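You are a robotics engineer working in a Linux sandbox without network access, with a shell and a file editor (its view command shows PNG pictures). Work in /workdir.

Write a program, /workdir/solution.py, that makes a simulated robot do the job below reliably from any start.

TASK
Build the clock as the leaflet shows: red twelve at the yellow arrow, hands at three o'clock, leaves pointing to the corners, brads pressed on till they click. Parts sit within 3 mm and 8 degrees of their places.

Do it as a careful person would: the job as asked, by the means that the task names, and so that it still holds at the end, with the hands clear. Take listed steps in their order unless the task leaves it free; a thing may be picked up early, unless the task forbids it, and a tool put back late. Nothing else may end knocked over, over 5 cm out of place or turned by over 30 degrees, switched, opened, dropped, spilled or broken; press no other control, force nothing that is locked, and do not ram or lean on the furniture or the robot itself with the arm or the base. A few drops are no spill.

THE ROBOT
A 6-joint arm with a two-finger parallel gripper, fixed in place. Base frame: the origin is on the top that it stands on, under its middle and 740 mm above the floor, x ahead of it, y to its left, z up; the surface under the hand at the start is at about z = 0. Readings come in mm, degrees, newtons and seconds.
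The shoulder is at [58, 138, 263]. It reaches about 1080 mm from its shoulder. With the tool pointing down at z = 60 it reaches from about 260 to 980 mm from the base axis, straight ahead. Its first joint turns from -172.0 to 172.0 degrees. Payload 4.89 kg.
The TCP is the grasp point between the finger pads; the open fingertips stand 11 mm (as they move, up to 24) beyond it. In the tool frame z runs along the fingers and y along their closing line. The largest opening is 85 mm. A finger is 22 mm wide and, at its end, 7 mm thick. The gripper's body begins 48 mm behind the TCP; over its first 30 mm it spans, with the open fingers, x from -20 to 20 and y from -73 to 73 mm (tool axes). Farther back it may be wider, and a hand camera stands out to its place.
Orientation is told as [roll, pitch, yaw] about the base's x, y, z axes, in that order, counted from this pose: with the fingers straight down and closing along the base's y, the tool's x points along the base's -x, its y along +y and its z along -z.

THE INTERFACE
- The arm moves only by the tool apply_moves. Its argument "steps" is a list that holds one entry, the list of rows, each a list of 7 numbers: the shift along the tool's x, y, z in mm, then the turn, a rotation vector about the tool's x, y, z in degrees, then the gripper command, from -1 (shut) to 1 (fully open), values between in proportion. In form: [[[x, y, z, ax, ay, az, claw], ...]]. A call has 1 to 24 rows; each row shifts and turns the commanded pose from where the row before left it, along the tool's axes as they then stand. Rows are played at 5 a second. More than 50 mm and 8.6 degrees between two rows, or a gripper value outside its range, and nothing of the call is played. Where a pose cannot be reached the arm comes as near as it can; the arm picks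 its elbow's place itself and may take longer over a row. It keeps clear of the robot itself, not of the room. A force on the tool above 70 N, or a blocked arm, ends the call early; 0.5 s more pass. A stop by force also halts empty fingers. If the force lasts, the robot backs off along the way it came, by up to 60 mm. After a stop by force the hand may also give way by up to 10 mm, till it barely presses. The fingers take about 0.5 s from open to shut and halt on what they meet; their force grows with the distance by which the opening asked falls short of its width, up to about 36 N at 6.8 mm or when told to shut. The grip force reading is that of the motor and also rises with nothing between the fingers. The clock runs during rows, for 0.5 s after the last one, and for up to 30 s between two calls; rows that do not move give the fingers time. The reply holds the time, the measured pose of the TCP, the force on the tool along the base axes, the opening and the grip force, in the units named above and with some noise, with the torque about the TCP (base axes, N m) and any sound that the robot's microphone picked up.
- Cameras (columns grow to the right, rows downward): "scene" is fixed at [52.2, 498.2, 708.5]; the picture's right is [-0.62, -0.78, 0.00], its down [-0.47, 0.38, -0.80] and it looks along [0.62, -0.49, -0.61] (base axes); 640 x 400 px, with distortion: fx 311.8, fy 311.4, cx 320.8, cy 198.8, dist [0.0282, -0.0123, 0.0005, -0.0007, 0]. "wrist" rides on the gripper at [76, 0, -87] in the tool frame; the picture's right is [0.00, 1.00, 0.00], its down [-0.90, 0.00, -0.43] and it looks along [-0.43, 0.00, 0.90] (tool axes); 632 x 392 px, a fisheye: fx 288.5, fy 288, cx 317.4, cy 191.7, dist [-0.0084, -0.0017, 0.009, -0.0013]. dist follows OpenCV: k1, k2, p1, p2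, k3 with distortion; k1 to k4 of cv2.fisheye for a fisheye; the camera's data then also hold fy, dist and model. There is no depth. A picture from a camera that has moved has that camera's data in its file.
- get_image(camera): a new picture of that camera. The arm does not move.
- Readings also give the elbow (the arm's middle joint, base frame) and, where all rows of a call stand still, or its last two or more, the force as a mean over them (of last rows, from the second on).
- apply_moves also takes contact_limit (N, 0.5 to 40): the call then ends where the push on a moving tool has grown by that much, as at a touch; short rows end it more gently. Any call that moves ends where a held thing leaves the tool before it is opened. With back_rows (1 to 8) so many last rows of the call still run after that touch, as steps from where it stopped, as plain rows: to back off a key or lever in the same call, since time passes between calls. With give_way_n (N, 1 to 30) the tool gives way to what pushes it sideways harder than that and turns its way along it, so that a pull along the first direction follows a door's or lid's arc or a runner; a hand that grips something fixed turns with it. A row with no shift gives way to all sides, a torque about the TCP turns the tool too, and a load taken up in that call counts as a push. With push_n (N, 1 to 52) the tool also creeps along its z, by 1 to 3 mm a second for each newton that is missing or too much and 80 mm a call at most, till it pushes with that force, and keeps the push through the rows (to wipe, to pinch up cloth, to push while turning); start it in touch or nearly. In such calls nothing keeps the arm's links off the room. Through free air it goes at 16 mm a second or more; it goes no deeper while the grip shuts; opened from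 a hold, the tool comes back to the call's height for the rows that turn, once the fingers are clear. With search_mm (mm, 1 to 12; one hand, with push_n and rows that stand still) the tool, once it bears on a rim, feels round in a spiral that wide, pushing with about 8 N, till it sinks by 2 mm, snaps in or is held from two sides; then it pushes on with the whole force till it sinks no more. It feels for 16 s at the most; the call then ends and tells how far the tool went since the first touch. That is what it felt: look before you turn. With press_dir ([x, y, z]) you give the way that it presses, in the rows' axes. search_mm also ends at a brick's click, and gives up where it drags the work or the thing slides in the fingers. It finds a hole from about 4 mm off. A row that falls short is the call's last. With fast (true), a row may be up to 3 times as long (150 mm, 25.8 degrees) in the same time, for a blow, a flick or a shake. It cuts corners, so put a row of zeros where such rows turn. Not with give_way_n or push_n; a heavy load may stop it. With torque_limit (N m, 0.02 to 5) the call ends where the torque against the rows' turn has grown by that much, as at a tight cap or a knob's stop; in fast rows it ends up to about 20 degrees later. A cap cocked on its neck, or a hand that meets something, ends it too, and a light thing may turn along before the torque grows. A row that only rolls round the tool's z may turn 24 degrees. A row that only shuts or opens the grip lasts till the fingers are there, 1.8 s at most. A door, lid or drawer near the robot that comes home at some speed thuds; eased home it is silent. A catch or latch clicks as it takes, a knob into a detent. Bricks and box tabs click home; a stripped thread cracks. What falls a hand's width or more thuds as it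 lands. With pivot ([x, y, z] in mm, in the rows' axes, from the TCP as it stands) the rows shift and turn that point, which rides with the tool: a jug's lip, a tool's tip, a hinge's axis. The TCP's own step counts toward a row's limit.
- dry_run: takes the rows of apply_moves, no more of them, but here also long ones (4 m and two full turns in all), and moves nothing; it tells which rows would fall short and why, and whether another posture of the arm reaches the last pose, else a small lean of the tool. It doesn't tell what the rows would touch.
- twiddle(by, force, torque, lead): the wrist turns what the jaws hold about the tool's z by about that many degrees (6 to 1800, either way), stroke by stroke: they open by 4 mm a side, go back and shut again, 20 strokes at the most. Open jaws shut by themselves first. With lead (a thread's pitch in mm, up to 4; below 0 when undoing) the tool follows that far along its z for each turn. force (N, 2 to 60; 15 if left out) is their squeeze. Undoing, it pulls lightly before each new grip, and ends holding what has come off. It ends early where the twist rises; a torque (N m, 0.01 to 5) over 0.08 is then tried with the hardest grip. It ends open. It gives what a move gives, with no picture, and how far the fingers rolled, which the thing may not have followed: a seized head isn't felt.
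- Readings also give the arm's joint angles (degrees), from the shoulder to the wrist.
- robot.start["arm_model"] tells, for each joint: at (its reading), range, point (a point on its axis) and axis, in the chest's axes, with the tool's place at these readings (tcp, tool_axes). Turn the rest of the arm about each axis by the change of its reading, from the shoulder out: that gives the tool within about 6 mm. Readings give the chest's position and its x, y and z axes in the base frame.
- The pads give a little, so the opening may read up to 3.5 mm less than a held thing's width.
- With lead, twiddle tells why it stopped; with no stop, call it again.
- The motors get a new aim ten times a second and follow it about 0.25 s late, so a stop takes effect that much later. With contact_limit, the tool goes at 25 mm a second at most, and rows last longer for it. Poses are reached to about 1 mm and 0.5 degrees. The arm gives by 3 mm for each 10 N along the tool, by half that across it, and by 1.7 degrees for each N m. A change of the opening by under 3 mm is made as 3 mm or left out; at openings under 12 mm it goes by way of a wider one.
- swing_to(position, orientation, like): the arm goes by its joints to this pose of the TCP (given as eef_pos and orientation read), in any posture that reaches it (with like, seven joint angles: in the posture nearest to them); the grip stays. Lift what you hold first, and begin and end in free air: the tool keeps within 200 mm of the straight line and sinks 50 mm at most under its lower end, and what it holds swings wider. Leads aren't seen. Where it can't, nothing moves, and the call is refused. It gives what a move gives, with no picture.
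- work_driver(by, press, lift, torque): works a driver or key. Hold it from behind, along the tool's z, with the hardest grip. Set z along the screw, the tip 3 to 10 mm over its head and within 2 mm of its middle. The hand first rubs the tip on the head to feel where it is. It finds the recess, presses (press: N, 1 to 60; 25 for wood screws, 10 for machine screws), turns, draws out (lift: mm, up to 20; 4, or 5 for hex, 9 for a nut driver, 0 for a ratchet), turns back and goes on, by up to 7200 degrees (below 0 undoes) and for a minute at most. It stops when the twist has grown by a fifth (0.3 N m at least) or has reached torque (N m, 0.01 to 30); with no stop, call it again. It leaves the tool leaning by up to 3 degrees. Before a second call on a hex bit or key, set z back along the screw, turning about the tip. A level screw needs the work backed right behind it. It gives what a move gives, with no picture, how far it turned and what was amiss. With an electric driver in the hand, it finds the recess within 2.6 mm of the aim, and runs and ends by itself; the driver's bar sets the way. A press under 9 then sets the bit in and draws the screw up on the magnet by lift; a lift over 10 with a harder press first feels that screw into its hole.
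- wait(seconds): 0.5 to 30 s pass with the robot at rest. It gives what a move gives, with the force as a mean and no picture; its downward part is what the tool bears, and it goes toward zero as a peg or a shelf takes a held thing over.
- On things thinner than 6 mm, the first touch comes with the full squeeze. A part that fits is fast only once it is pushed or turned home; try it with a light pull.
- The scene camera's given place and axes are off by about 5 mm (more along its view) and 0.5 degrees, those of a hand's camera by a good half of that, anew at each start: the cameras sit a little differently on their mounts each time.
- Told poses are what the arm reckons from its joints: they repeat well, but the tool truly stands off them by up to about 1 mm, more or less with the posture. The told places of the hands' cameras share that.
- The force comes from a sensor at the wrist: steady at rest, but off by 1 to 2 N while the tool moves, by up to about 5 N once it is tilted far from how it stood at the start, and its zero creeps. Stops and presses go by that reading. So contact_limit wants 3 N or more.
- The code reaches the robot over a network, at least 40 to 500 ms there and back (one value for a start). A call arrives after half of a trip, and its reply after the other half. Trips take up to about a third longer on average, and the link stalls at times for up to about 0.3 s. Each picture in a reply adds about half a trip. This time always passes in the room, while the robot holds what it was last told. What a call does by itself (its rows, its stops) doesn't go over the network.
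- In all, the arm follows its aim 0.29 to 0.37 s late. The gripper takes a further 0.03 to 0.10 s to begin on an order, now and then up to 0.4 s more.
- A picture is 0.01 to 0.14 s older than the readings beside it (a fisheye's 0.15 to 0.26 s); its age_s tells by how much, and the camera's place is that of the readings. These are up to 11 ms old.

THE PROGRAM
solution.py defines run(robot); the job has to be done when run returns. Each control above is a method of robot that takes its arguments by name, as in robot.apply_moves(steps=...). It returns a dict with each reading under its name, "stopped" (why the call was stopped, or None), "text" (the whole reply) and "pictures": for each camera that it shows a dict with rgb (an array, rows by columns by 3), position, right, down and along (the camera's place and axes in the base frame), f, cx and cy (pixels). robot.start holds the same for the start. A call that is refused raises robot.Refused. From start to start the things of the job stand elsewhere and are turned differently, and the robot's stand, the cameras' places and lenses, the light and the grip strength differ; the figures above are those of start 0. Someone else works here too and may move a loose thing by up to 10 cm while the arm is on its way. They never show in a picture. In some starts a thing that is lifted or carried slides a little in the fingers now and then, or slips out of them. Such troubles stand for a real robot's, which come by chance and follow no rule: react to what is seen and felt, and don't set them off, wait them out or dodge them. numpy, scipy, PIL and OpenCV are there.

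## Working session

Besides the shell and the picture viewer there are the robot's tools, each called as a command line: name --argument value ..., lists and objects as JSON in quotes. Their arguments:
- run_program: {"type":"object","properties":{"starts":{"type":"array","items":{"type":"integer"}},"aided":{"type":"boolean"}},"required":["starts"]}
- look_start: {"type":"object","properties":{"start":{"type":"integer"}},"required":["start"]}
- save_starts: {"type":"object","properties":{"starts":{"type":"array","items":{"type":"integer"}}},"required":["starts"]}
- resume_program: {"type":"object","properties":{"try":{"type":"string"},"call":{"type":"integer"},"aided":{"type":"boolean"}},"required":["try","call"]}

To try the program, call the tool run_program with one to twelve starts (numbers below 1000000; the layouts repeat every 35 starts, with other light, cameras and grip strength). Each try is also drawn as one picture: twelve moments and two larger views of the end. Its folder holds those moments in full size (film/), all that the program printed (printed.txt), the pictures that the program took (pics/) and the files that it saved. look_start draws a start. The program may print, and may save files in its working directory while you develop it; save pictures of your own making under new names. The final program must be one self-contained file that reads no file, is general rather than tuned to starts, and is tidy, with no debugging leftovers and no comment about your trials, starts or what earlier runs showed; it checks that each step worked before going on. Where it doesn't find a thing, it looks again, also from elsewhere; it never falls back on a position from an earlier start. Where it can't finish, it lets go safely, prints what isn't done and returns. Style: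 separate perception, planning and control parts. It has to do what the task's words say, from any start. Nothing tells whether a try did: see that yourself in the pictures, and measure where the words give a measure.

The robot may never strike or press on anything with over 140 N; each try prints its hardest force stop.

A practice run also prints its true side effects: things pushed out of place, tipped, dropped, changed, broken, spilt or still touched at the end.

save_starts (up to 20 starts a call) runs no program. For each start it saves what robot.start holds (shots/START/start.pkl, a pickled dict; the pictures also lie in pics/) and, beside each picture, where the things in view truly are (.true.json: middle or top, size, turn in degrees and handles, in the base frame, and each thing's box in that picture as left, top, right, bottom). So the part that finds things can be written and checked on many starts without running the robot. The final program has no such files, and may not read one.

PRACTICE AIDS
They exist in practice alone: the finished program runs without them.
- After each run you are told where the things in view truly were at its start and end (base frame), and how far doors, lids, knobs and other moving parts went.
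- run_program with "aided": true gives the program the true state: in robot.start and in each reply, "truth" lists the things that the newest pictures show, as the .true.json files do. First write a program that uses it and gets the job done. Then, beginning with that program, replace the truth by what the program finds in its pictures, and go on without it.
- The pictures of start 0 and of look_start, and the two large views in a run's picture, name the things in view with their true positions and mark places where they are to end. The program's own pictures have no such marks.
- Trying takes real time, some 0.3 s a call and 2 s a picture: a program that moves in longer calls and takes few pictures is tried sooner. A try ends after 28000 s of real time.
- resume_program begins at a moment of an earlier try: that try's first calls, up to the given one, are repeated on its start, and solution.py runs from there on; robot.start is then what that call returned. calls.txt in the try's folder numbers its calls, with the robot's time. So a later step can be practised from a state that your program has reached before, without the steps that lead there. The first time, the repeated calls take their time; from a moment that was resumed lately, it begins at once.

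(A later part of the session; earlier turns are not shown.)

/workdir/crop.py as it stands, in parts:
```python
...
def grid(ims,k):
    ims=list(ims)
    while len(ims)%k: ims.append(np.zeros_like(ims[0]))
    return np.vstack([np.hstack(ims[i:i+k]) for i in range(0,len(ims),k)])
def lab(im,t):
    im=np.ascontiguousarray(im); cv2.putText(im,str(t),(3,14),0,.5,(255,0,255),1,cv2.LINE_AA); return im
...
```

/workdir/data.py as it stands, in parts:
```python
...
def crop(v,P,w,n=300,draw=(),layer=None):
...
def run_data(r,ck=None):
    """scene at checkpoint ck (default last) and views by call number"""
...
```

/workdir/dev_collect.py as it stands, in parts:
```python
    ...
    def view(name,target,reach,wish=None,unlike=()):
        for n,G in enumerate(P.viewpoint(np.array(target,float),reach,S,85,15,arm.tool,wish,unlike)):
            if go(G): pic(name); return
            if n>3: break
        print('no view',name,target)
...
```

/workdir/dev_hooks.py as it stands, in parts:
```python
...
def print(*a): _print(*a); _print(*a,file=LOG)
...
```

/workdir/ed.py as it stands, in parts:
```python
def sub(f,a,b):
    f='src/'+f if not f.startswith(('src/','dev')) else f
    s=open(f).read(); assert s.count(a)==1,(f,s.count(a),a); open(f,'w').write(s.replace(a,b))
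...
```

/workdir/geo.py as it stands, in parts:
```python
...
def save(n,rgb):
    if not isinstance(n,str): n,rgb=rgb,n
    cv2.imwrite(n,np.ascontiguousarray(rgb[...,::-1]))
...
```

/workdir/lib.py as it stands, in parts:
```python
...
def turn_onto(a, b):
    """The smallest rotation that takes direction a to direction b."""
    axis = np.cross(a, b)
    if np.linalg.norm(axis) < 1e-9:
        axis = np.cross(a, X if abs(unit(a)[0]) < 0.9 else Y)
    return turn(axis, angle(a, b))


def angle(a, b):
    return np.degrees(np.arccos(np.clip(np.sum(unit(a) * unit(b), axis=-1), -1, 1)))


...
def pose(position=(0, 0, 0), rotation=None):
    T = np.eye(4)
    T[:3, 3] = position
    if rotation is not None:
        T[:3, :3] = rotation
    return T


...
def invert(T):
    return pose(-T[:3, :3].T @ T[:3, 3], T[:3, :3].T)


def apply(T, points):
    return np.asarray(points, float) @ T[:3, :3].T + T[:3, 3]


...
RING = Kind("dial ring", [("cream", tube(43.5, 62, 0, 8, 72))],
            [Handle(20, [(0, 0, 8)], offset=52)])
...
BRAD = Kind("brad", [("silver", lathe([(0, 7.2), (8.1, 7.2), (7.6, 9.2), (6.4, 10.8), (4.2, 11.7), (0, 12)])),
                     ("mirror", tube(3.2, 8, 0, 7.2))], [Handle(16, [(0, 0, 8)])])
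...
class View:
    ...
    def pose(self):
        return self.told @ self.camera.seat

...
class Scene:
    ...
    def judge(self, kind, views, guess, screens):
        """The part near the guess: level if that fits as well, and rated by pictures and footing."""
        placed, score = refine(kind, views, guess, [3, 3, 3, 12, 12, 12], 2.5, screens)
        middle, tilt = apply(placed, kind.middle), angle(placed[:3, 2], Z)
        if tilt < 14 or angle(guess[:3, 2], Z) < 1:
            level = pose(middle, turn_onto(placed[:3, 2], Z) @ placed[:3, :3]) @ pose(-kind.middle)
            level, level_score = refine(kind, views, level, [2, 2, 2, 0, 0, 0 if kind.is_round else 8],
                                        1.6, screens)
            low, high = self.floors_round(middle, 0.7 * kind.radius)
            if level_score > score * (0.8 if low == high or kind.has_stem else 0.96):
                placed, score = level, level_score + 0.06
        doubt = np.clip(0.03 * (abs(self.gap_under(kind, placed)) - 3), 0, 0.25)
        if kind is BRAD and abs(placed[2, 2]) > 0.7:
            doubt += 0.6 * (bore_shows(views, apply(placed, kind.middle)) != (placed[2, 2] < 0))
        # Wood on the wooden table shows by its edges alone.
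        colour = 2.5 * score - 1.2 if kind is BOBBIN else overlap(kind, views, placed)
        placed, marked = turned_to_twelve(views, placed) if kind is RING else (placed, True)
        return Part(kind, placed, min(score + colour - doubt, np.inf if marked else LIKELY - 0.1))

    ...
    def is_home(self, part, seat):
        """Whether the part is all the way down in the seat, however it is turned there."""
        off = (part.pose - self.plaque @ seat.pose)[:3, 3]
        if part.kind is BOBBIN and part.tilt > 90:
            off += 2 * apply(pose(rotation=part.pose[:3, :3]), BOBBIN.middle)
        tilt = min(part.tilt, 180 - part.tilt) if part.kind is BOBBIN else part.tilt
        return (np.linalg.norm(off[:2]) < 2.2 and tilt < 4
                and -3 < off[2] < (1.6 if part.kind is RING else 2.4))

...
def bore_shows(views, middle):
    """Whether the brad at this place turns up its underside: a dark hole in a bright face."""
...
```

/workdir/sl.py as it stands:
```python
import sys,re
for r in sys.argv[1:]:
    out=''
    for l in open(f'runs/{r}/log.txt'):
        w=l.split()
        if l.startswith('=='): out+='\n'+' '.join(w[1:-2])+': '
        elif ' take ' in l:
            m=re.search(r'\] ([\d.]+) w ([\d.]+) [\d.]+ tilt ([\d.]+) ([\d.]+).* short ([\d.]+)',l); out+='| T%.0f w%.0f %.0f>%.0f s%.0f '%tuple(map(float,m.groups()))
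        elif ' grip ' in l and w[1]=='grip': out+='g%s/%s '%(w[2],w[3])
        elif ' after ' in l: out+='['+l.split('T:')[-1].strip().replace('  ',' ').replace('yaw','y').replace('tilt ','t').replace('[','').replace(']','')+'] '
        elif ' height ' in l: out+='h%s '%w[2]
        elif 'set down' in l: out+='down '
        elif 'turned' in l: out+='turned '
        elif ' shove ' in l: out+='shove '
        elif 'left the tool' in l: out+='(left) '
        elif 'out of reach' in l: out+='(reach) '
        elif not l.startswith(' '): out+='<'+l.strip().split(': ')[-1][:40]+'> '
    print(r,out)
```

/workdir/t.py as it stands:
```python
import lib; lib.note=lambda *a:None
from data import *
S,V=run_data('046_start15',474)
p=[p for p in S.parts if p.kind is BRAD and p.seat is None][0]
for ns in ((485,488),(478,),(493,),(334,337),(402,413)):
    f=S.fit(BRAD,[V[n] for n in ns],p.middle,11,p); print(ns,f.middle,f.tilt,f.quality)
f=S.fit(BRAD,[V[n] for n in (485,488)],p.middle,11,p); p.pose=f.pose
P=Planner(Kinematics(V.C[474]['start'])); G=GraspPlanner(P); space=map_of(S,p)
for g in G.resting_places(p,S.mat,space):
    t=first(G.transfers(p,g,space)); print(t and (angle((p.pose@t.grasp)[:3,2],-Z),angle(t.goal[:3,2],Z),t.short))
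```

```bash
cd /workdir && python3 - <<'E'
from ed import *
sub('src/e_scene.py','''        if kind is BRAD and abs(placed[2, 2]) > 0.7:
            doubt += 0.6 * (bore_shows(views, apply(placed, kind.middle)) != (placed[2, 2] < 0))
''','')
sub('src/e_scene.py','''        placed, marked = turned_to''','''        if kind is BRAD and bore_shows(views, middle):
            colour = 0.6 * any(angle(placed[:3, 2], middle - view.eye) < 65 for view in views)
        placed, marked = turned_to''')
E
./build.sh; OMP_NUM_THREADS=1 python3 t.py; cat > t2.py <<'E'
import lib; lib.note=lambda *a:None
from data import *
S,V=run_data('046_start19',615)
ims=[lab(crop(V[n],apply(S.plaque,(0,0,8)),170,600,[(RING,S.plaque)]),str(n)) for n in [n for n in V.numbers if 615<n<=622]]
save('v/a.png',grid(ims,2))
E
python3 t2.py
```

```text
(485, 488) [528.79  83.34  33.1 ] 153.56653123956139 0.9273374187345116
(478,) [532.2   94.47  22.2 ] 51.479172587129156 0.4102738790210799
(493,) [528.37  75.62  23.11] 56.943291507257776 0.42478612003658167
(334, 337) [527.54  85.53  33.74] 168.32874757483336 0.9306705114423395
(402, 413) [534.64  90.92  30.92] 171.59503276532996 0.9041725319583355
None
None
None
```

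View /workdir/v/a.png

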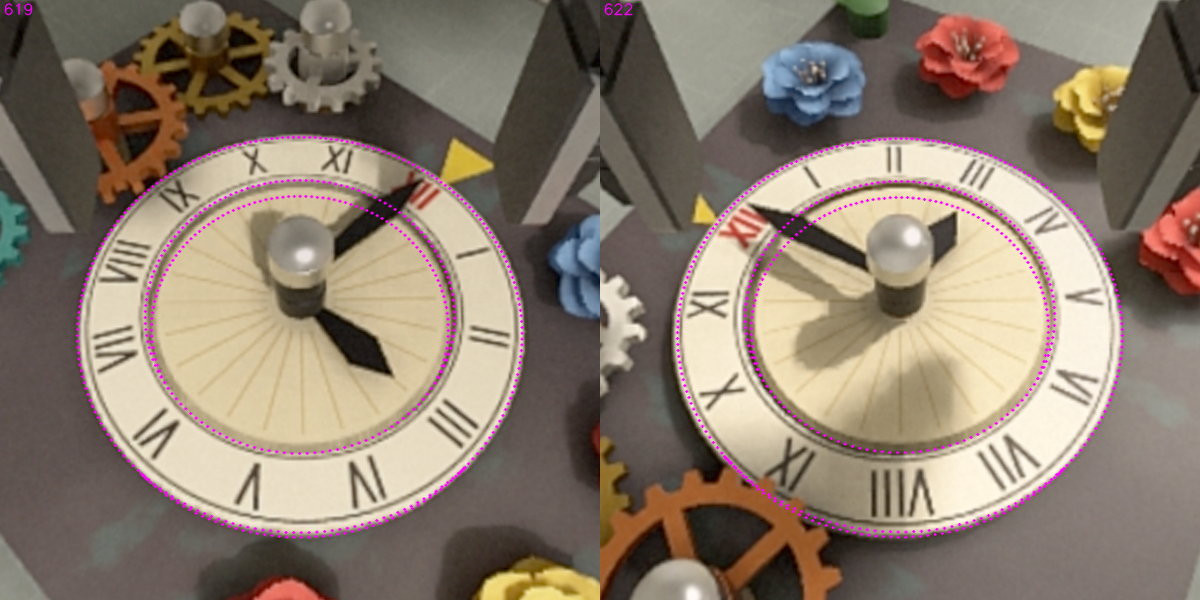

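```bash
cd /workdir && python3 - <<'E'
from ed import *
sub('src/e_scene.py','''        middle, tilt = apply(placed, kind.middle), angle(placed[:3, 2], Z)
        if tilt < 14 or angle(guess[:3, 2], Z) < 1:
            level = pose(middle, turn_onto(placed[:3, 2], Z) @ placed[:3, :3]) @ pose(-kind.middle)
''','''        middle, up = apply(placed, kind.middle), -Z if kind.is_round and guess[2, 2] < 0 else Z
        if angle(placed[:3, 2], up) < 14 or angle(guess[:3, 2], up) < 1:
            level = pose(middle, turn_onto(placed[:3, 2], up) @ placed[:3, :3]) @ pose(-kind.middle)
''')
sub('src/e_scene.py','''        return (np.linalg.norm(off[:2]) < 2.2 and tilt < 4
                and -3 < off[2] < (1.6 if part.kind is RING else 2.4))''','''        aside, above = (3.6, 1.6) if part.kind is RING else (2.2, 2.4)
        return np.linalg.norm(off[:2]) < aside and -3 < off[2] < above and tilt < 4''')
E
./build.sh; OMP_NUM_THREADS=1 python3 t.py; cat > t2.py <<'E'
import lib; lib.note=lambda *a:None
from data import *
for run,ck in (('046_start19',415),('046_start20',None)):
    S,V=run_data(run,ck)
    if ck is None: ck=[k for k in V.C if V.C[k]['name']=='brad of the hands'][0]; S,V=run_data(run,ck)
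    for p in S.parts:
        if p.kind is BRAD and not p.seat: print(run,ck,p.pose[:3,3],p.tilt,p.quality,apply(invert(S.plaque),p.middle))
    p=[p for p in S.parts if p.kind is BRAD and not p.seat][0]
    ims=[lab(crop(V[n],p.middle,110,300,[(BRAD,p.pose)]),str(n)) for n in [n for n in V.numbers if ck<n][:4]]
    save(f'v/{run}.png',grid(ims,4))
a=np.vstack([cv2.imread(f'v/{r}.png') for r in ('046_start19','046_start20')]); cv2.imwrite('v/a.png',a)
E
python3 t2.py;  python3 sl.py 046_start18 046_start20 | awk '{n=gsub(/\|/,"|"); m=gsub(/ h[0-9]/,"&"); if (n>1||m>1||/</||/^0/) print}' | cut -c1-1500
```

```text
(485, 488) [528.79  83.34  33.1 ] 153.56653123956139 0.9273374187345116
(478,) [532.2   94.47  22.2 ] 51.479172587129156 0.4102738790210799
(493,) [528.37  75.62  23.11] 56.943291507257776 0.42478612003658167
(334, 337) [527.23  85.19  34.31] 179.99983793585977 0.9846316146230124
(402, 413) [534.02  90.3   30.67] 179.99983794035762 0.9573852363782684
None
None
None
046_start19 415 [573.45  44.11   9.09] 48.41120575937715 0.8515998389768034 [ 13.29 103.52 -14.5 ]
046_start20 435 [545.05   4.25   5.5 ] 25.551547829797176 0.6801592207264948 [-36.62 104.8  -15.77]
046_start18 
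#85 dial ring: | T0 w20 0>0 s5 g18.9/41.6 [1.1 0. 0.4 y-0.1 t0/0] h6.74 [ 0.2 -0.  0.3 y-0.1 t0/0] h6.47 
#135 bobbin for the orange gear: | T0 w16 0>0 s0 g15.6/41.6 [-0.5 -0.5 0.5 y+0.0 t1/1] h31.42 h1.52 
#284 brad of the teal gear: | T0 w16 0>0 s0 <the part does not seem to lie as it did> | T0 w16 0>0 s0 g15.9/41.8 [none] h1.55 
#355 brad of the white gear: | T0 w16 0>0 s0 g15.9/41.7 [none] h3.78 h3.98 h0.78 
#391 brad of the orange gear: | T0 w16 0>0 s0 g15.9/41.5 [none] h3.81 h1.91 
#466 upper red flower: | T0 w35 18>18 s0 g35.1/37.0 [-1. -0.3 0.  y+0.0 t1/0] h11.8 h2.2 
#529 upper leaves: | T0 w43 18>18 s0 g33.3/2.4 [-0.3 0.  0.7 y+1.4 t0/0] h1.5 | T0 w16 0>0 s0 g13.5/8.9 turned 
#581 lower leaves: | T171 w6 49>42 s0 g4.5/38.0 down | T89 w43 1>0 s0 g32.7/2.5 down | T90 w43 49>42 s8 g32.7/2.1 [ 1.4 -0.2 -1.7 y-4.0 t1/0] h11.62 h8.42 <the part is not in its seat> | T89 w6 3>0 s0 g5.1/5.9 down | T90 w43 48>42 s8 (left) (left) g30.9/6.4 [ 1.2 -0. -1.4 y-3.0 t1/0] h12.35 [ 0.1 -1.  0.1 y-1.5 t3/1] h10.72 h7.02 | T0 w16 0>0 s0 g13.2/8.8 turned | T0 w16 0>0 s0 g13.2/8.1 turned 
#757 audit: <BUILT> 
046_start20 
#241 hour hand: | T0 w14 0>0 s0 g13.2/43.0 [-0.9 -0.3 -0.6 y+0.6 t0/0] h23.57 h1.87 
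#286 brad of the teal gear: | T0 w16 0>0 s0 g15.6/42.9 [none] h5.07 h2.67 [none] h2.45 
#322 brad of the gold gear: | T0 w16 0>0 s0 <the part does not seem to lie as it did> | T0 w16 0>0 s0 g15.6/42.6 [none] h2.35 
#362 brad of the white gear: | T0 w16 0>0 s0 g15.1/42.5 [none] h4.95 h2.15 
#398 brad of the orange gear: | T0 w16 0>0 s0 g16.1/42.8 [none] h5.08 h2.08 
#435 brad of the hands: <there is no way to grip the part> | T0 w16 0>0 s0 g15.6/42.7 [none] h3.93 h2.73 [none] h3.84 h2.44 
#594 lower leaves: | T66 w44 42>18 s0 <the part does not seem to lie as it did> | T67 w44 36>12 s0 (left) (left) g36.0/9.5 (left) <the part has slipped out of the fingers> | T90 w43 1>0 s0 g33.1/2.2 down | T90 w43 60>30 s8 (left) g34.1/2.4 (left) <the part has slipped out of the fingers> | T89 w43 59>30 s8 (left) g34.1/2.4 (left) <the part has slipped out of the fingers> | T89 w43 59>30 s7 g32.9/2.7 [-0.8 1.2 1.2 y+2.2 t0/0] h6.06 | T0 w16 12>12 s0 g13.2/10.7 turned 
#749 audit: <BUILT> 
```

View /workdir/v/a.png

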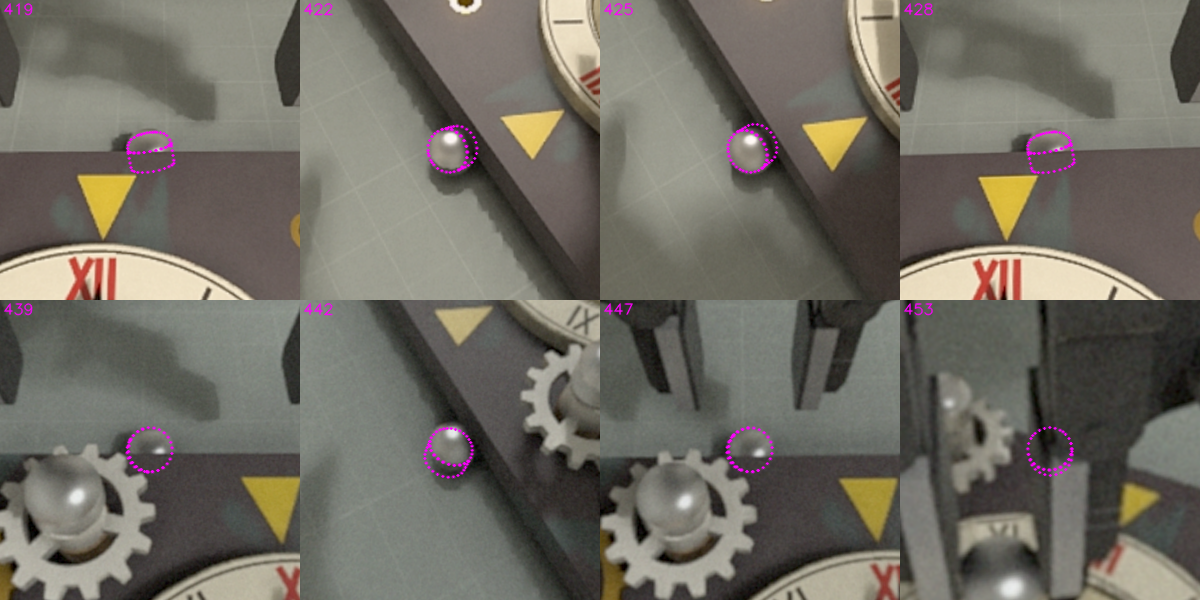

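```bash
cd /workdir && wc -l src/*.py && cat build.sh && cat mk.py && cat src/e_scene.py
```

```text
   223 src/a_geometry.py
    43 src/b_hand.py
   224 src/c_parts.py
   405 src/d_sight.py
   437 src/e_scene.py
    71 src/g_kinematics.py
   224 src/h_space.py
   304 src/i_grasps.py
   129 src/k_arm.py
   151 src/m_scout.py
   401 src/n_builder.py
    11 src/z_run.py
  2623 total
#!/bin/bash
# usage: build.sh [extra dev file]   -> solution.py
cd /workdir
python3 - "$@" <<'P'
import glob,sys
parts=[open(f).read().strip('\n') for f in sorted(glob.glob('src/[a-z]_*.py'))]
lib='\n\n\n'.join(parts)+'\n'
open('lib.py','w').write(lib)
open('solution.py','w').write(lib+''.join('\n\n'+open(f).read() for f in sys.argv[1:]))
P
# mk.py dev_file [run checkpoint [call]]
import sys,subprocess,pickle,base64
files=['dev_hooks.py']
if len(sys.argv)>2:
    C,_=pickle.load(open(f'runs/{sys.argv[2]}/ck.pkl','rb')); n=int(sys.argv[3])
    open('dev_state.py','w').write('STATE=%r\n'%base64.b64encode(pickle.dumps((int(sys.argv[-1]),C[n]))).decode()); files.append('dev_state.py')
subprocess.run(['./build.sh',*files,sys.argv[1]])
SURE, LIKELY, FAINT = 0.85, 0.6, 0.3    # the quality of a fit


class Part:
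    """A part that has been found; seat is the place on the plaque that it has taken, if any."""

    def __init__(self, kind, placed, quality):
        self.kind, self.pose, self.quality, self.seat = kind, placed, quality, None
        self.close_views, self.failed, self.troubles, self.doubted = [], [], 0, False

    @property
    def middle(self):
        return apply(self.pose, self.kind.middle)

    @property
    def tilt(self):
        return angle(self.pose[:3, 2], Z)

    @property
    def solid(self):
        return apply(self.pose, self.kind.solid)

    def covers(self, point, margin):
        """Whether the part's outline from above, widened by the margin, holds the point."""
        outline = cv2.convexHull(apply(self.pose, self.kind.corners)[:, :2].astype(np.float32))
        inside = cv2.pointPolygonTest(outline, tuple(map(float, point[:2])), True)
        return inside > -margin and (self.kind is not RING or inside < 18.5 + margin)


class Scene:
    """Where everything stands, as far as the pictures have shown."""

    BORDER = np.array([125, 125])

    def __init__(self):
        self.camera = Camera()
        self.plaque = self.mat = self.leaflet = None
        self.racks, self.parts = [], []

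    def furniture(self):
        """Triangles of all that is neither a part nor flat."""
        pieces = [stand_triangles()]
        if self.plaque is not None:
            pieces += [apply(self.plaque, piece) for piece in PLAQUE_SOLID]
        if self.leaflet is not None:
            pieces.append(apply(self.leaflet, LEAFLET.triangles))
        pieces += [apply(T, rack_solid(half)) for T, half in zip(self.racks, RACK_HALVES)]
        return np.concatenate(pieces)

    def screens(self, point, but=None, within=75):
        """Triangles of what may hide things near the point."""
        return [self.furniture()] + [
            part.solid for part in self.parts if part is not but
            and np.linalg.norm(part.middle - point) < within + part.kind.radius]

    def floor_at(self, points):
        """The height of the table, mat, rack or plaque under each point."""
        points = np.atleast_2d(points)
        floor = np.zeros(len(points))
        for T, half in [(self.mat, MAT_HALF), *zip(self.racks, RACK_HALVES), (self.plaque, PLAQUE_HALF)]:
            floor[(np.abs(apply(invert(T), points)[:, :2]) < half).all(axis=1)] = T[2, 3]
        return floor

    def floors_round(self, point, reach):
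        floors = self.floor_at(point + box_points((-reach, -reach, 0), (reach, reach, 0), reach / 3))
        return floors.min(), floors.max()

    def heap_round(self, point, reach, but=None):
        """The height of the highest part within reach of the point, on which another may lie."""
        return max((part.solid[..., 2].max() for part in self.parts
                    if part is not but and part.covers(point, reach)), default=0)

    def on_workplace(self, points):
        return (np.abs(apply(invert(self.mat), points)[:, :2]) < MAT_HALF + self.BORDER).all(axis=1)

    def missing(self):
        """How many parts of each kind are still to be found."""
        counts = {kind: sum(seat.kind is kind for seat in SEATS)
                  - sum(part.kind is kind for part in self.parts) for kind in KINDS}
        return {kind: count for kind, count in counts.items() if count > 0}

    def move_plaque(self, placed):
        for part in self.parts:
            if part.seat is not None:
                part.pose = placed @ invert(self.plaque) @ part.pose
        self.plaque = placed

    # ---- the workplace ---------------------------------------------------------------

    def find_plaque(self, views):
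        """Looks for the plaque all over the table."""
        plan = Plan((450, 0), 600, 2.5, MAT_TOP + PLAQUE_THICKNESS)
        guesses = plan.best_places(plan.mosaic(views, [], 1.5), PLAQUE, range(0, 360, 4), 4)
        fits = [settle(PLAQUE, views, guess @ pose(rotation=turn(Z, half_turn)),
                       [9, 9, 5, 0, 0, 3], (8, 5, 3, 2))
                for guess in guesses for half_turn in (0, 180)]
        fits = [(T, score) for T, score in fits if score > 0.35 and arrow_shows(views, T)]
        if fits:
            self.move_plaque(max(fits, key=lambda fit: fit[1])[0])
        return bool(fits)

    def find_mat(self, views):
        """Takes the mat's colour from round the plaque, then finds the mat and the leaflet."""
        margin = box_points((-170, -130, -PLAQUE_THICKNESS), (170, 130, -PLAQUE_THICKNESS), 8)
        margin = apply(self.plaque, margin[(np.abs(margin[:, :2]) > (150, 115)).any(axis=1)])
        chroma = np.concatenate([sampled(view.layer("chroma"), view.project(margin)[None])[0][
            view.shows(margin), :2] for view in views])
        crowd = (np.linalg.norm(chroma[:, None] - chroma[::4], axis=2) < 0.03).sum(axis=0)
        near = np.linalg.norm(chroma - chroma[::4][crowd.argmax()], axis=1) < 0.04
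        self.camera.mat_chroma = np.median(chroma[near], axis=0)
        plan = Plan(self.plaque[:2, 3], 620, 4, MAT_TOP)
        guess = plan.best_places(plan.mosaic(views, ["mat"], 1.5), MAT, range(0, 180, 2), 1)[0]
        if guess[:3, 1] @ guess[:3, 3] < 0:
            guess = guess @ pose(rotation=turn(Z, 180))
        self.mat, score = settle(MAT, views, guess, [9, 9, 0, 0, 0, 3], (10, 6, 4, 2), ["mat"],
                                 [self.furniture()])
        fits = [settle(LEAFLET, views, self.mat @ pose((x, MAT_HALF[1] + 10, -MAT_TOP)),
                       [15, 15, 0, 0, 0, 2], (15, 10, 6, 3), ["white"], [self.furniture()])
                for x in range(-200, 201, 40)]
        self.leaflet, leaflet_score = max(fits, key=lambda fit: fit[1])
        return score > 0.2 and leaflet_score > 0.2

    def calibrate(self, views):
        """Fits the plaque's pose and the camera's seat on the hand together."""
        def place(values, view):
            return invert(view.told @ nudged(np.eye(4), values[6:])) @ nudged(self.plaque, values)

        values, score = align(PLAQUE, views, place, [8, 8, 8, 0.05, 0.05, 2, 4, 4, 4, 0.5, 0.5, 0.5],
                              (7, 5, 4, 2.5, 1.5, 1, 0.5, 0.3, 0.3))
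        self.camera.seat, self.plaque = nudged(np.eye(4), values[6:]), nudged(self.plaque, values)
        return score > 0.4

    def find_racks(self, views):
        """Refines the mat and the leaflet in closer pictures, and finds the racks on the mat."""
        self.racks, screens = [], [self.furniture()]
        self.mat = settle(MAT, views, self.mat, [9, 9, 0, 0, 0, 1], (6, 4, 2, 1, 0.5), ["mat"],
                          screens)[0]
        self.leaflet = settle(LEAFLET, views, self.leaflet, [8, 8, 0, 0, 0, 1], (6, 4, 2, 1),
                              ["white"], [stand_triangles()])[0]
        plan = Plan(self.mat[:2, 3], 460, 2, MAT_TOP + RACK_HEIGHT)
        fields = plan.mosaic(views, ["wood"], 1.5) * np.float32((0.3, 0.3, 1, 1))
        taken = [(self.plaque, PLAQUE_HALF)]
        fields *= (np.abs(apply(invert(self.mat), plan.points)[..., :2]) < MAT_HALF).all(axis=2)[..., None]
        for shape, half in zip(RACKS, RACK_HALVES):
            for T, size in taken:
                fields[(np.abs(apply(invert(T), plan.points)[..., :2]) < np.add(size, 10)).all(axis=2)] = 0
            guess = plan.best_places(fields, shape, range(0, 180, 3), 1)[0]
            self.racks.append(settle(shape, views, guess, [9, 9, 0, 0, 0, 3], (4, 2, 1, 0.5),
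                                     ["wood"], screens)[0])
            taken.append((self.racks[-1], half))

    # ---- the parts -------------------------------------------------------------------

    def hints(self, kinds, views):
        """For each kind, places where the pictures suggest such a part, the most striking first."""
        found, templates, furniture = {kind: [] for kind in kinds}, {}, self.furniture()
        colours = sorted({kind.colours[0] for kind in kinds})
        for view in views:
            reach = min(view.eye[2] - 14, 300)
            plan = Plan(view.eye + reach * view.pose[:3, :3] @ unit((0, -0.25, 1)), reach, 1.25, 14)
            fields = plan.fields(view, colours, 1.3)
            view.forget()
            for kind in kinds:
                if kind not in templates:
                    templates[kind] = hint_template(plan, kind)
                own = 2 + 2 * colours.index(kind.colours[0])
                scores, points = plan.peaks(
                    plan.match(fields[..., [0, 1, own, own + 1]], templates[kind]), 10, 0.04)
                if len(points):
                    points = self.landing(view.eye, points)
                    good = (self.on_workplace(points) & (angle(points - view.eye, -Z) < 50)
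                            & ~hidden_behind(furniture, view.eye, points + 3 * Z))
                    if not kind.has_stem:
                        scores = np.where(points[:, 2] > MAT_TOP + 12, 0.5, 1) * scores
                    found[kind] += zip(scores[good], points[good])
        places = {kind: [] for kind in kinds}
        for kind in kinds:
            for _, point in sorted(found[kind], key=lambda peak: -peak[0]):
                if all(np.linalg.norm(point - other) > 12 for other in places[kind]):
                    places[kind].append(point)
        return places

    def landing(self, eye, points):
        """Where the lines of sight through the points first come a part's height above a floor."""
        result = points.copy()
        for floor in (0, MAT_TOP, MAT_TOP + RACK_HEIGHT, self.plaque[2, 3]):
            there = eye + (points - eye) * ((floor + 9 - eye[2]) / (points[:, 2:] - eye[2]))
            landed = self.floor_at(there) > floor - 1
            result[landed] = there[landed]
        return result

    def fit(self, kind, views, centre, reach, but=None):
        """The part that best explains the pictures within reach of the centre, or None."""
        screens = self.screens(centre, but)
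        views = [view for view in views if view.shows(centre)[0]
                 and not hidden_behind(screens[0], view.eye, centre[None] + 4 * Z)[0]]
        if not views:
            return None
        views = sorted(views, key=lambda view: np.linalg.norm(view.eye - centre))[:3]
        low, high = self.floors_round(centre, kind.radius + reach / 2)
        floors = (min(low, high - STEM) if high > MAT_TOP + 1 else low,
                  max(high, self.heap_round(centre, kind.radius / 2, but)))
        rotations = all_rotations(kind)
        tilts = angle(rotations[:, :, 2], Z)
        parts = [self.judge(kind, views, guess, screens)
                 for group, count in ((tilts < 1, 2), (tilts > 179, 1), (tilts < 181, 4))
                 for guess in search(kind, views, centre, reach, rotations[group], floors, count)]
        return max(parts, key=lambda part: part.quality)

    def refit(self, part, views, reach):
        """A known part as the pictures show it now, or None; if in doubt, it is sought more widely."""
        kind, others = part.kind, [other for other in self.parts if other is not part]
        fits = [self.fit(kind, views, part.middle, reach, part)]
        if fits[0] is None or fits[0].quality < SURE:
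            near = [hint for hint in self.hints([kind], views)[kind]
                    if np.linalg.norm(hint - part.middle) < 80 and not claimed(hint, others)]
            fits += [self.fit(kind, views, hint, 11, part) for hint in near[:4]]
        return first(best_apart(filter(None, fits), others))

    def judge(self, kind, views, guess, screens):
        """The part near the guess: level if that fits as well, and rated by pictures and footing."""
        placed, score = refine(kind, views, guess, [3, 3, 3, 12, 12, 12], 2.5, screens)
        middle, up = apply(placed, kind.middle), -Z if kind.is_round and guess[2, 2] < 0 else Z
        if angle(placed[:3, 2], up) < 14 or angle(guess[:3, 2], up) < 1:
            level = pose(middle, turn_onto(placed[:3, 2], up) @ placed[:3, :3]) @ pose(-kind.middle)
            level, level_score = refine(kind, views, level, [2, 2, 2, 0, 0, 0 if kind.is_round else 8],
                                        1.6, screens)
            low, high = self.floors_round(middle, 0.7 * kind.radius)
            if level_score > score * (0.8 if low == high or kind.has_stem else 0.96):
                placed, score = level, level_score + 0.06
        doubt = np.clip(0.03 * (abs(self.gap_under(kind, placed)) - 3), 0, 0.25)
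        # Wood on the wooden table shows by its edges alone.
        colour = 2.5 * score - 1.2 if kind is BOBBIN else overlap(kind, views, placed)
        if kind is BRAD and bore_shows(views, middle):
            colour = 0.6 * any(angle(placed[:3, 2], middle - view.eye) < 65 for view in views)
        placed, marked = turned_to_twelve(views, placed) if kind is RING else (placed, True)
        return Part(kind, placed, min(score + colour - doubt, np.inf if marked else LIKELY - 0.1))

    def gap_under(self, kind, placed):
        """How far a part in this pose hovers above the floor; a stem may stand in a hole."""
        corners = apply(placed, kind.corners)
        floors = self.floor_at(corners)
        in_hole = (kind.corners[:, 2] < -1) & (floors > MAT_TOP + 1)
        return np.min((corners[:, 2] - floors)[~in_hole])

    def measure(self, part, view):
        """Refines a loose part's pose from a close picture; False if it doesn't lie as was thought."""
        screens, kind = self.screens(part.middle, part), part.kind
        seen = self.judge(kind, [view], part.pose, screens)
        if seen.quality > LIKELY and part.close_views:
            seen = self.judge(kind, part.close_views + [view], part.pose, screens)
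        note("measure", seen.quality, seen.middle - part.middle, misturn(kind, seen.pose, part.pose))
        if seen.quality < LIKELY or np.linalg.norm(turn_between(seen.pose, part.pose)) > 6:
            return False
        if seen.tilt < 0.1:
            gap = self.gap_under(kind, part.pose)
            guess = pose(part.pose[:3, 3] - gap * Z * (abs(gap) < 2), seen.pose[:3, :3])
            seen.pose = refine(kind, [view], guess, [2, 2, 0, 0, 0, 0 if kind.is_round else 6],
                               2.5, screens)[0]
        else:
            gap, sight = self.gap_under(kind, seen.pose), seen.middle - view.eye
            way = sight / sight[2] if angle(sight, -Z) < 55 else Z
            note("gap", gap)
            seen.pose = shifted(seen.pose, -gap * (0 < gap < 3) * way)
        part.pose = seen.pose
        return True

    def in_hand(self, kind, view, grasp, width, wary):
        """The grasp as the picture shows it, or None if the part is not where the jaws took it.

        A sprig rolls and narrows in the jaws, any part may have slid down in them, and a stem
        that shows is found by its own outline."""
        tool, taken = view.tool, view.tool @ invert(grasp)
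        frame = pose(apply(tool, (fingertip(width) - 5) * Z), turn(Z, heading(tool[:3, 1]) - 90))
        aside, spin = 1 if kind.is_soft else 0.1, 0 if kind.is_round else 6
        ahead, up = (1, 0) if angle(frame[:3, 3] - view.eye, -Z) < 60 else (0, 1.5)

        def squash(placed):
            extent = min(width, np.ptp(apply(placed, kind.shape.vertices) @ tool[:3, 1]))
            narrowed = min(1, view.opening / extent) if kind.is_soft else 1
            return tool @ np.diag([1, narrowed, 1, 1]) @ invert(tool)

        def best(guesses, freedom):
            return max((refine(kind, [view], guess, freedom, 1.6, (), frame, squash(guess))
                        for guess in guesses), key=lambda fit: fit[1])

        rolls = np.sign(grasp[0, 1] * grasp[1, 1]) * np.arange(0, 28 if kind.is_soft else 1, 9)
        placed, score = best(taken @ turns_about(3.5 * Y, rolls),
                             [ahead * (0.2 if kind in CLOCK_HANDS else 1), aside, up, 0, 0, spin])
        turned = pose(taken[:3, 3], placed[:3, :3])
        slid, slid_score = best([shifted(turned, -drop * Z) for drop in (0, 3, 6)],
                                [0.3 * ahead, aside, 2, 0, 4, spin])
        note("in hand", score, slid_score, (placed - taken)[:3, 3] @ frame[:3, :3], turn_between(taken, placed)[2], (slid - taken)[:3, 3] @ frame[:3, :3], turn_between(taken, slid) @ (frame[:3, :3].T @ taken[:3, :3]).T)
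        if slid_score > (1.15 if wary else 1.5) * score + 0.02:
            placed, score = slid, slid_score
        if kind.has_stem and not stem_hidden(kind, grasp[None])[0]:
            end, drawn = apply(placed, -STEM * Z), squash(placed)
            seen, match = stem_end(view, drawn @ placed)
            ray = apply(np.linalg.inv(drawn), seen) - view.eye
            weighted = ray * (1, 1, 8 if ahead else 1)
            seen = view.eye + ray * (weighted @ (end - view.eye)) / (weighted @ ray)
            note("stem", match, (seen - end) @ frame[:3, :3])
            placed = shifted(placed, (seen - end) * (match > 0.88))
        if kind is RING:
            placed = turned_to_twelve([view], placed)[0]
        return invert(placed) @ tool if score > 0.15 else None

    def on_seat(self, part, seat, views):
        """The part as it sits on the axis of a seat, at whatever height and however turned."""
        kind, home = part.kind, self.plaque @ seat.pose
        screens = self.screens(home[:3, 3], part)

        def fitted(rotation):
            guesses = [pose(home[:3, 3] + height * Z, rotation)
                       for height in np.arange(0, seat.entry + 3, 3)]
            fits = [refine(kind, views, guess, [0.4, 0.4, 2, 0, 0, 0 if kind.is_round else 8], 1.6,
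                           screens, pose(guess[:3, 3])) for guess in guesses]
            return [Part(kind, placed, score + overlap(kind, views, placed)) for placed, score in fits]

        fits = fitted(turn_onto(part.pose[:3, 2], Z) @ part.pose[:3, :3])
        if not kind.is_round and len(views) > 1 and max(fit.quality for fit in fits) < SURE:
            foot = home[2, 3] + kind.corners[:, 2].min()
            for guess in search(kind, views, home[:3, 3], 10, spins(range(0, 360, 6))[:, :3, :3],
                                (foot, foot), 2):
                fits += fitted(guess[:3, :3])
        seen = max(fits, key=lambda fit: fit.quality)
        if kind is RING:
            placed, score = refine(kind, views, seen.pose, [2, 2, 2, 3, 3, 0], 4, screens)
            seen = Part(kind, turned_to_twelve(views, placed)[0], score + overlap(kind, views, placed))
        note("on seat", seen.quality, (seen.pose - home)[:3, 3], turn_between(home, seen.pose))
        return seen

    def is_home(self, part, seat):
        """Whether the part is all the way down in the seat, however it is turned there."""
        off = (part.pose - self.plaque @ seat.pose)[:3, 3]
        if part.kind is BOBBIN and part.tilt > 90:
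            off += 2 * apply(pose(rotation=part.pose[:3, :3]), BOBBIN.middle)
        tilt = min(part.tilt, 180 - part.tilt) if part.kind is BOBBIN else part.tilt
        aside, above = (3.6, 1.6) if part.kind is RING else (2.2, 2.4)
        return np.linalg.norm(off[:2]) < aside and -3 < off[2] < above and tilt < 4

    def askew(self, part, seat):
        """By how much a part in a seat is turned from the way that it has to point."""
        return 0.0 if seat.any_turn else turn_between(self.plaque @ seat.pose, part.pose)[2]

    def sits(self, part, seat):
        return self.is_home(part, seat) and abs(self.askew(part, seat)) < 6.5

    def follow_plaque(self, views, screens=()):
        """Brings the plaque's pose up to date; False if it isn't about where it was.

        A small shift that shows only faintly is taken over in part."""
        screens = [*screens, *(part.solid for part in self.parts if part.seat is not None)]
        placed, score = settle(PLAQUE, views, self.plaque, [3, 3, 0.3, 0, 0, 1],
                               (4, 2.5, 1.5, 1, 0.5, 0.3), (), screens)
        note("plaque", score, (placed - self.plaque)[:3, 3])
        if score > 0.3:
            trust = 1 if distance(placed, self.plaque) > 3 else np.clip((score - 0.35) / 0.3, 0.2, 1)
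            self.move_plaque(blend(self.plaque, placed, trust))
        return score > 0.3

    def find_parts(self, wanted, views):
        """Adds at most so many parts of each kind to the known ones; gives the doubtful fits."""
        doubtful = []
        for kind, hints in self.hints(list(wanted), views).items():
            fits, tries = [], wanted[kind] + (16 if kind in (BOBBIN, BRAD) or len(wanted) < 4 else 5)
            for hint in hints:
                sure = best_apart([fit for fit in fits if fit.quality > SURE], self.parts)
                if not tries or len(sure) >= wanted[kind]:
                    break
                if not claimed(hint, self.parts + sure):
                    tries -= 1
                    fits += filter(None, [self.fit(kind, views, hint, 11)])
            fits = best_apart(fits, self.parts)
            self.parts += [fit for fit in fits[:wanted[kind]] if fit.quality > SURE]
            doubtful += [fit for fit in fits[:wanted[kind] + 2] if FAINT < fit.quality <= SURE]
        for view in views:
            view.forget()
        return sorted(doubtful, key=lambda fit: -fit.quality)


def claimed(point, parts):
    """Whether the point lies in or under one of the parts."""
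    return any(part.covers(point, 1) and part.middle[2] > point[2] - 14 for part in parts)


def best_apart(fits, known):
    """The fits, best first, without those that lie in a better one or in a known part."""
    chosen = []
    for fit in sorted(fits, key=lambda fit: -fit.quality):
        if not claimed(fit.middle, known + chosen):
            chosen.append(fit)
    return chosen


def hint_template(plan, kind):
    """A part from above, turned every way; only parts of dull colours are sought by their edges."""
    shape = kind.shape if kind.spot is None else Shape([rod(kind.spot, 0, 1)])
    template = plan.template(shape, range(0, 360, 10), kind.middle * (kind.spot is None))
    template[..., :2] *= 1.0 if kind in (BOBBIN, BRAD) else 0.15
    return template


def arrow_shows(views, plaque):
    """Whether there is something yellow where the plaque in this pose has its arrow."""
    arrow = apply(plaque, [ARROW])
    return any(sampled(view.layer("chroma"), view.project(arrow)[None])[0, 0, 1] > 0.5
               for view in views if view.shows(arrow)[0])


def bore_shows(views, middle):
    """Whether the brad at this place turns up its underside: a dark hole in a bright face."""
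    around = spins(range(0, 360, 30))[:, :3, 0]
    probes = (middle + box_points((-3, -3, 3), (3, 3, 3), 1))[:, None] + np.vstack([around, 5.6 * around])
    lights = [sampled(view.layer("chroma"), view.project(probes))[..., 2] for view in views]
    return np.mean([np.max(light[:, 12:].min(axis=1) - light[:, :12].mean(axis=1))
                    for light in lights]) > 0.45


def turned_to_twelve(views, ring):
    """The ring's pose with its y toward the red twelve if that shows, and whether it does."""
    around = np.radians(np.arange(360.0))
    band = apply(ring, np.arange(46, 60, 0.5)[:, None, None] * np.stack(
        [np.cos(around), np.sin(around), 0 * around], axis=1) + 8 * Z)
    redness, looks = np.zeros(360), np.full(360, 1e-3)
    for view in views:
        pixels = view.project(band)
        shown = sampled(view.layer("open"), pixels).min(axis=0) > 0.9
        if shown.any():
            red = sampled(view.layer("chroma"), pixels)[..., 0].mean(axis=0)
            redness += shown * (red - np.median(red[shown]))
            looks += shown
    redness = ndimage.gaussian_filter1d(redness / looks, 4, mode="wrap")
    twelve = redness.argmax()
    if redness[twelve] < 0.1 or np.take(looks, range(twelve - 10, twelve + 11), mode="wrap").min() < 1:
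        return ring, False
    return ring @ pose(rotation=turn(Z, twelve - 90)), True
```

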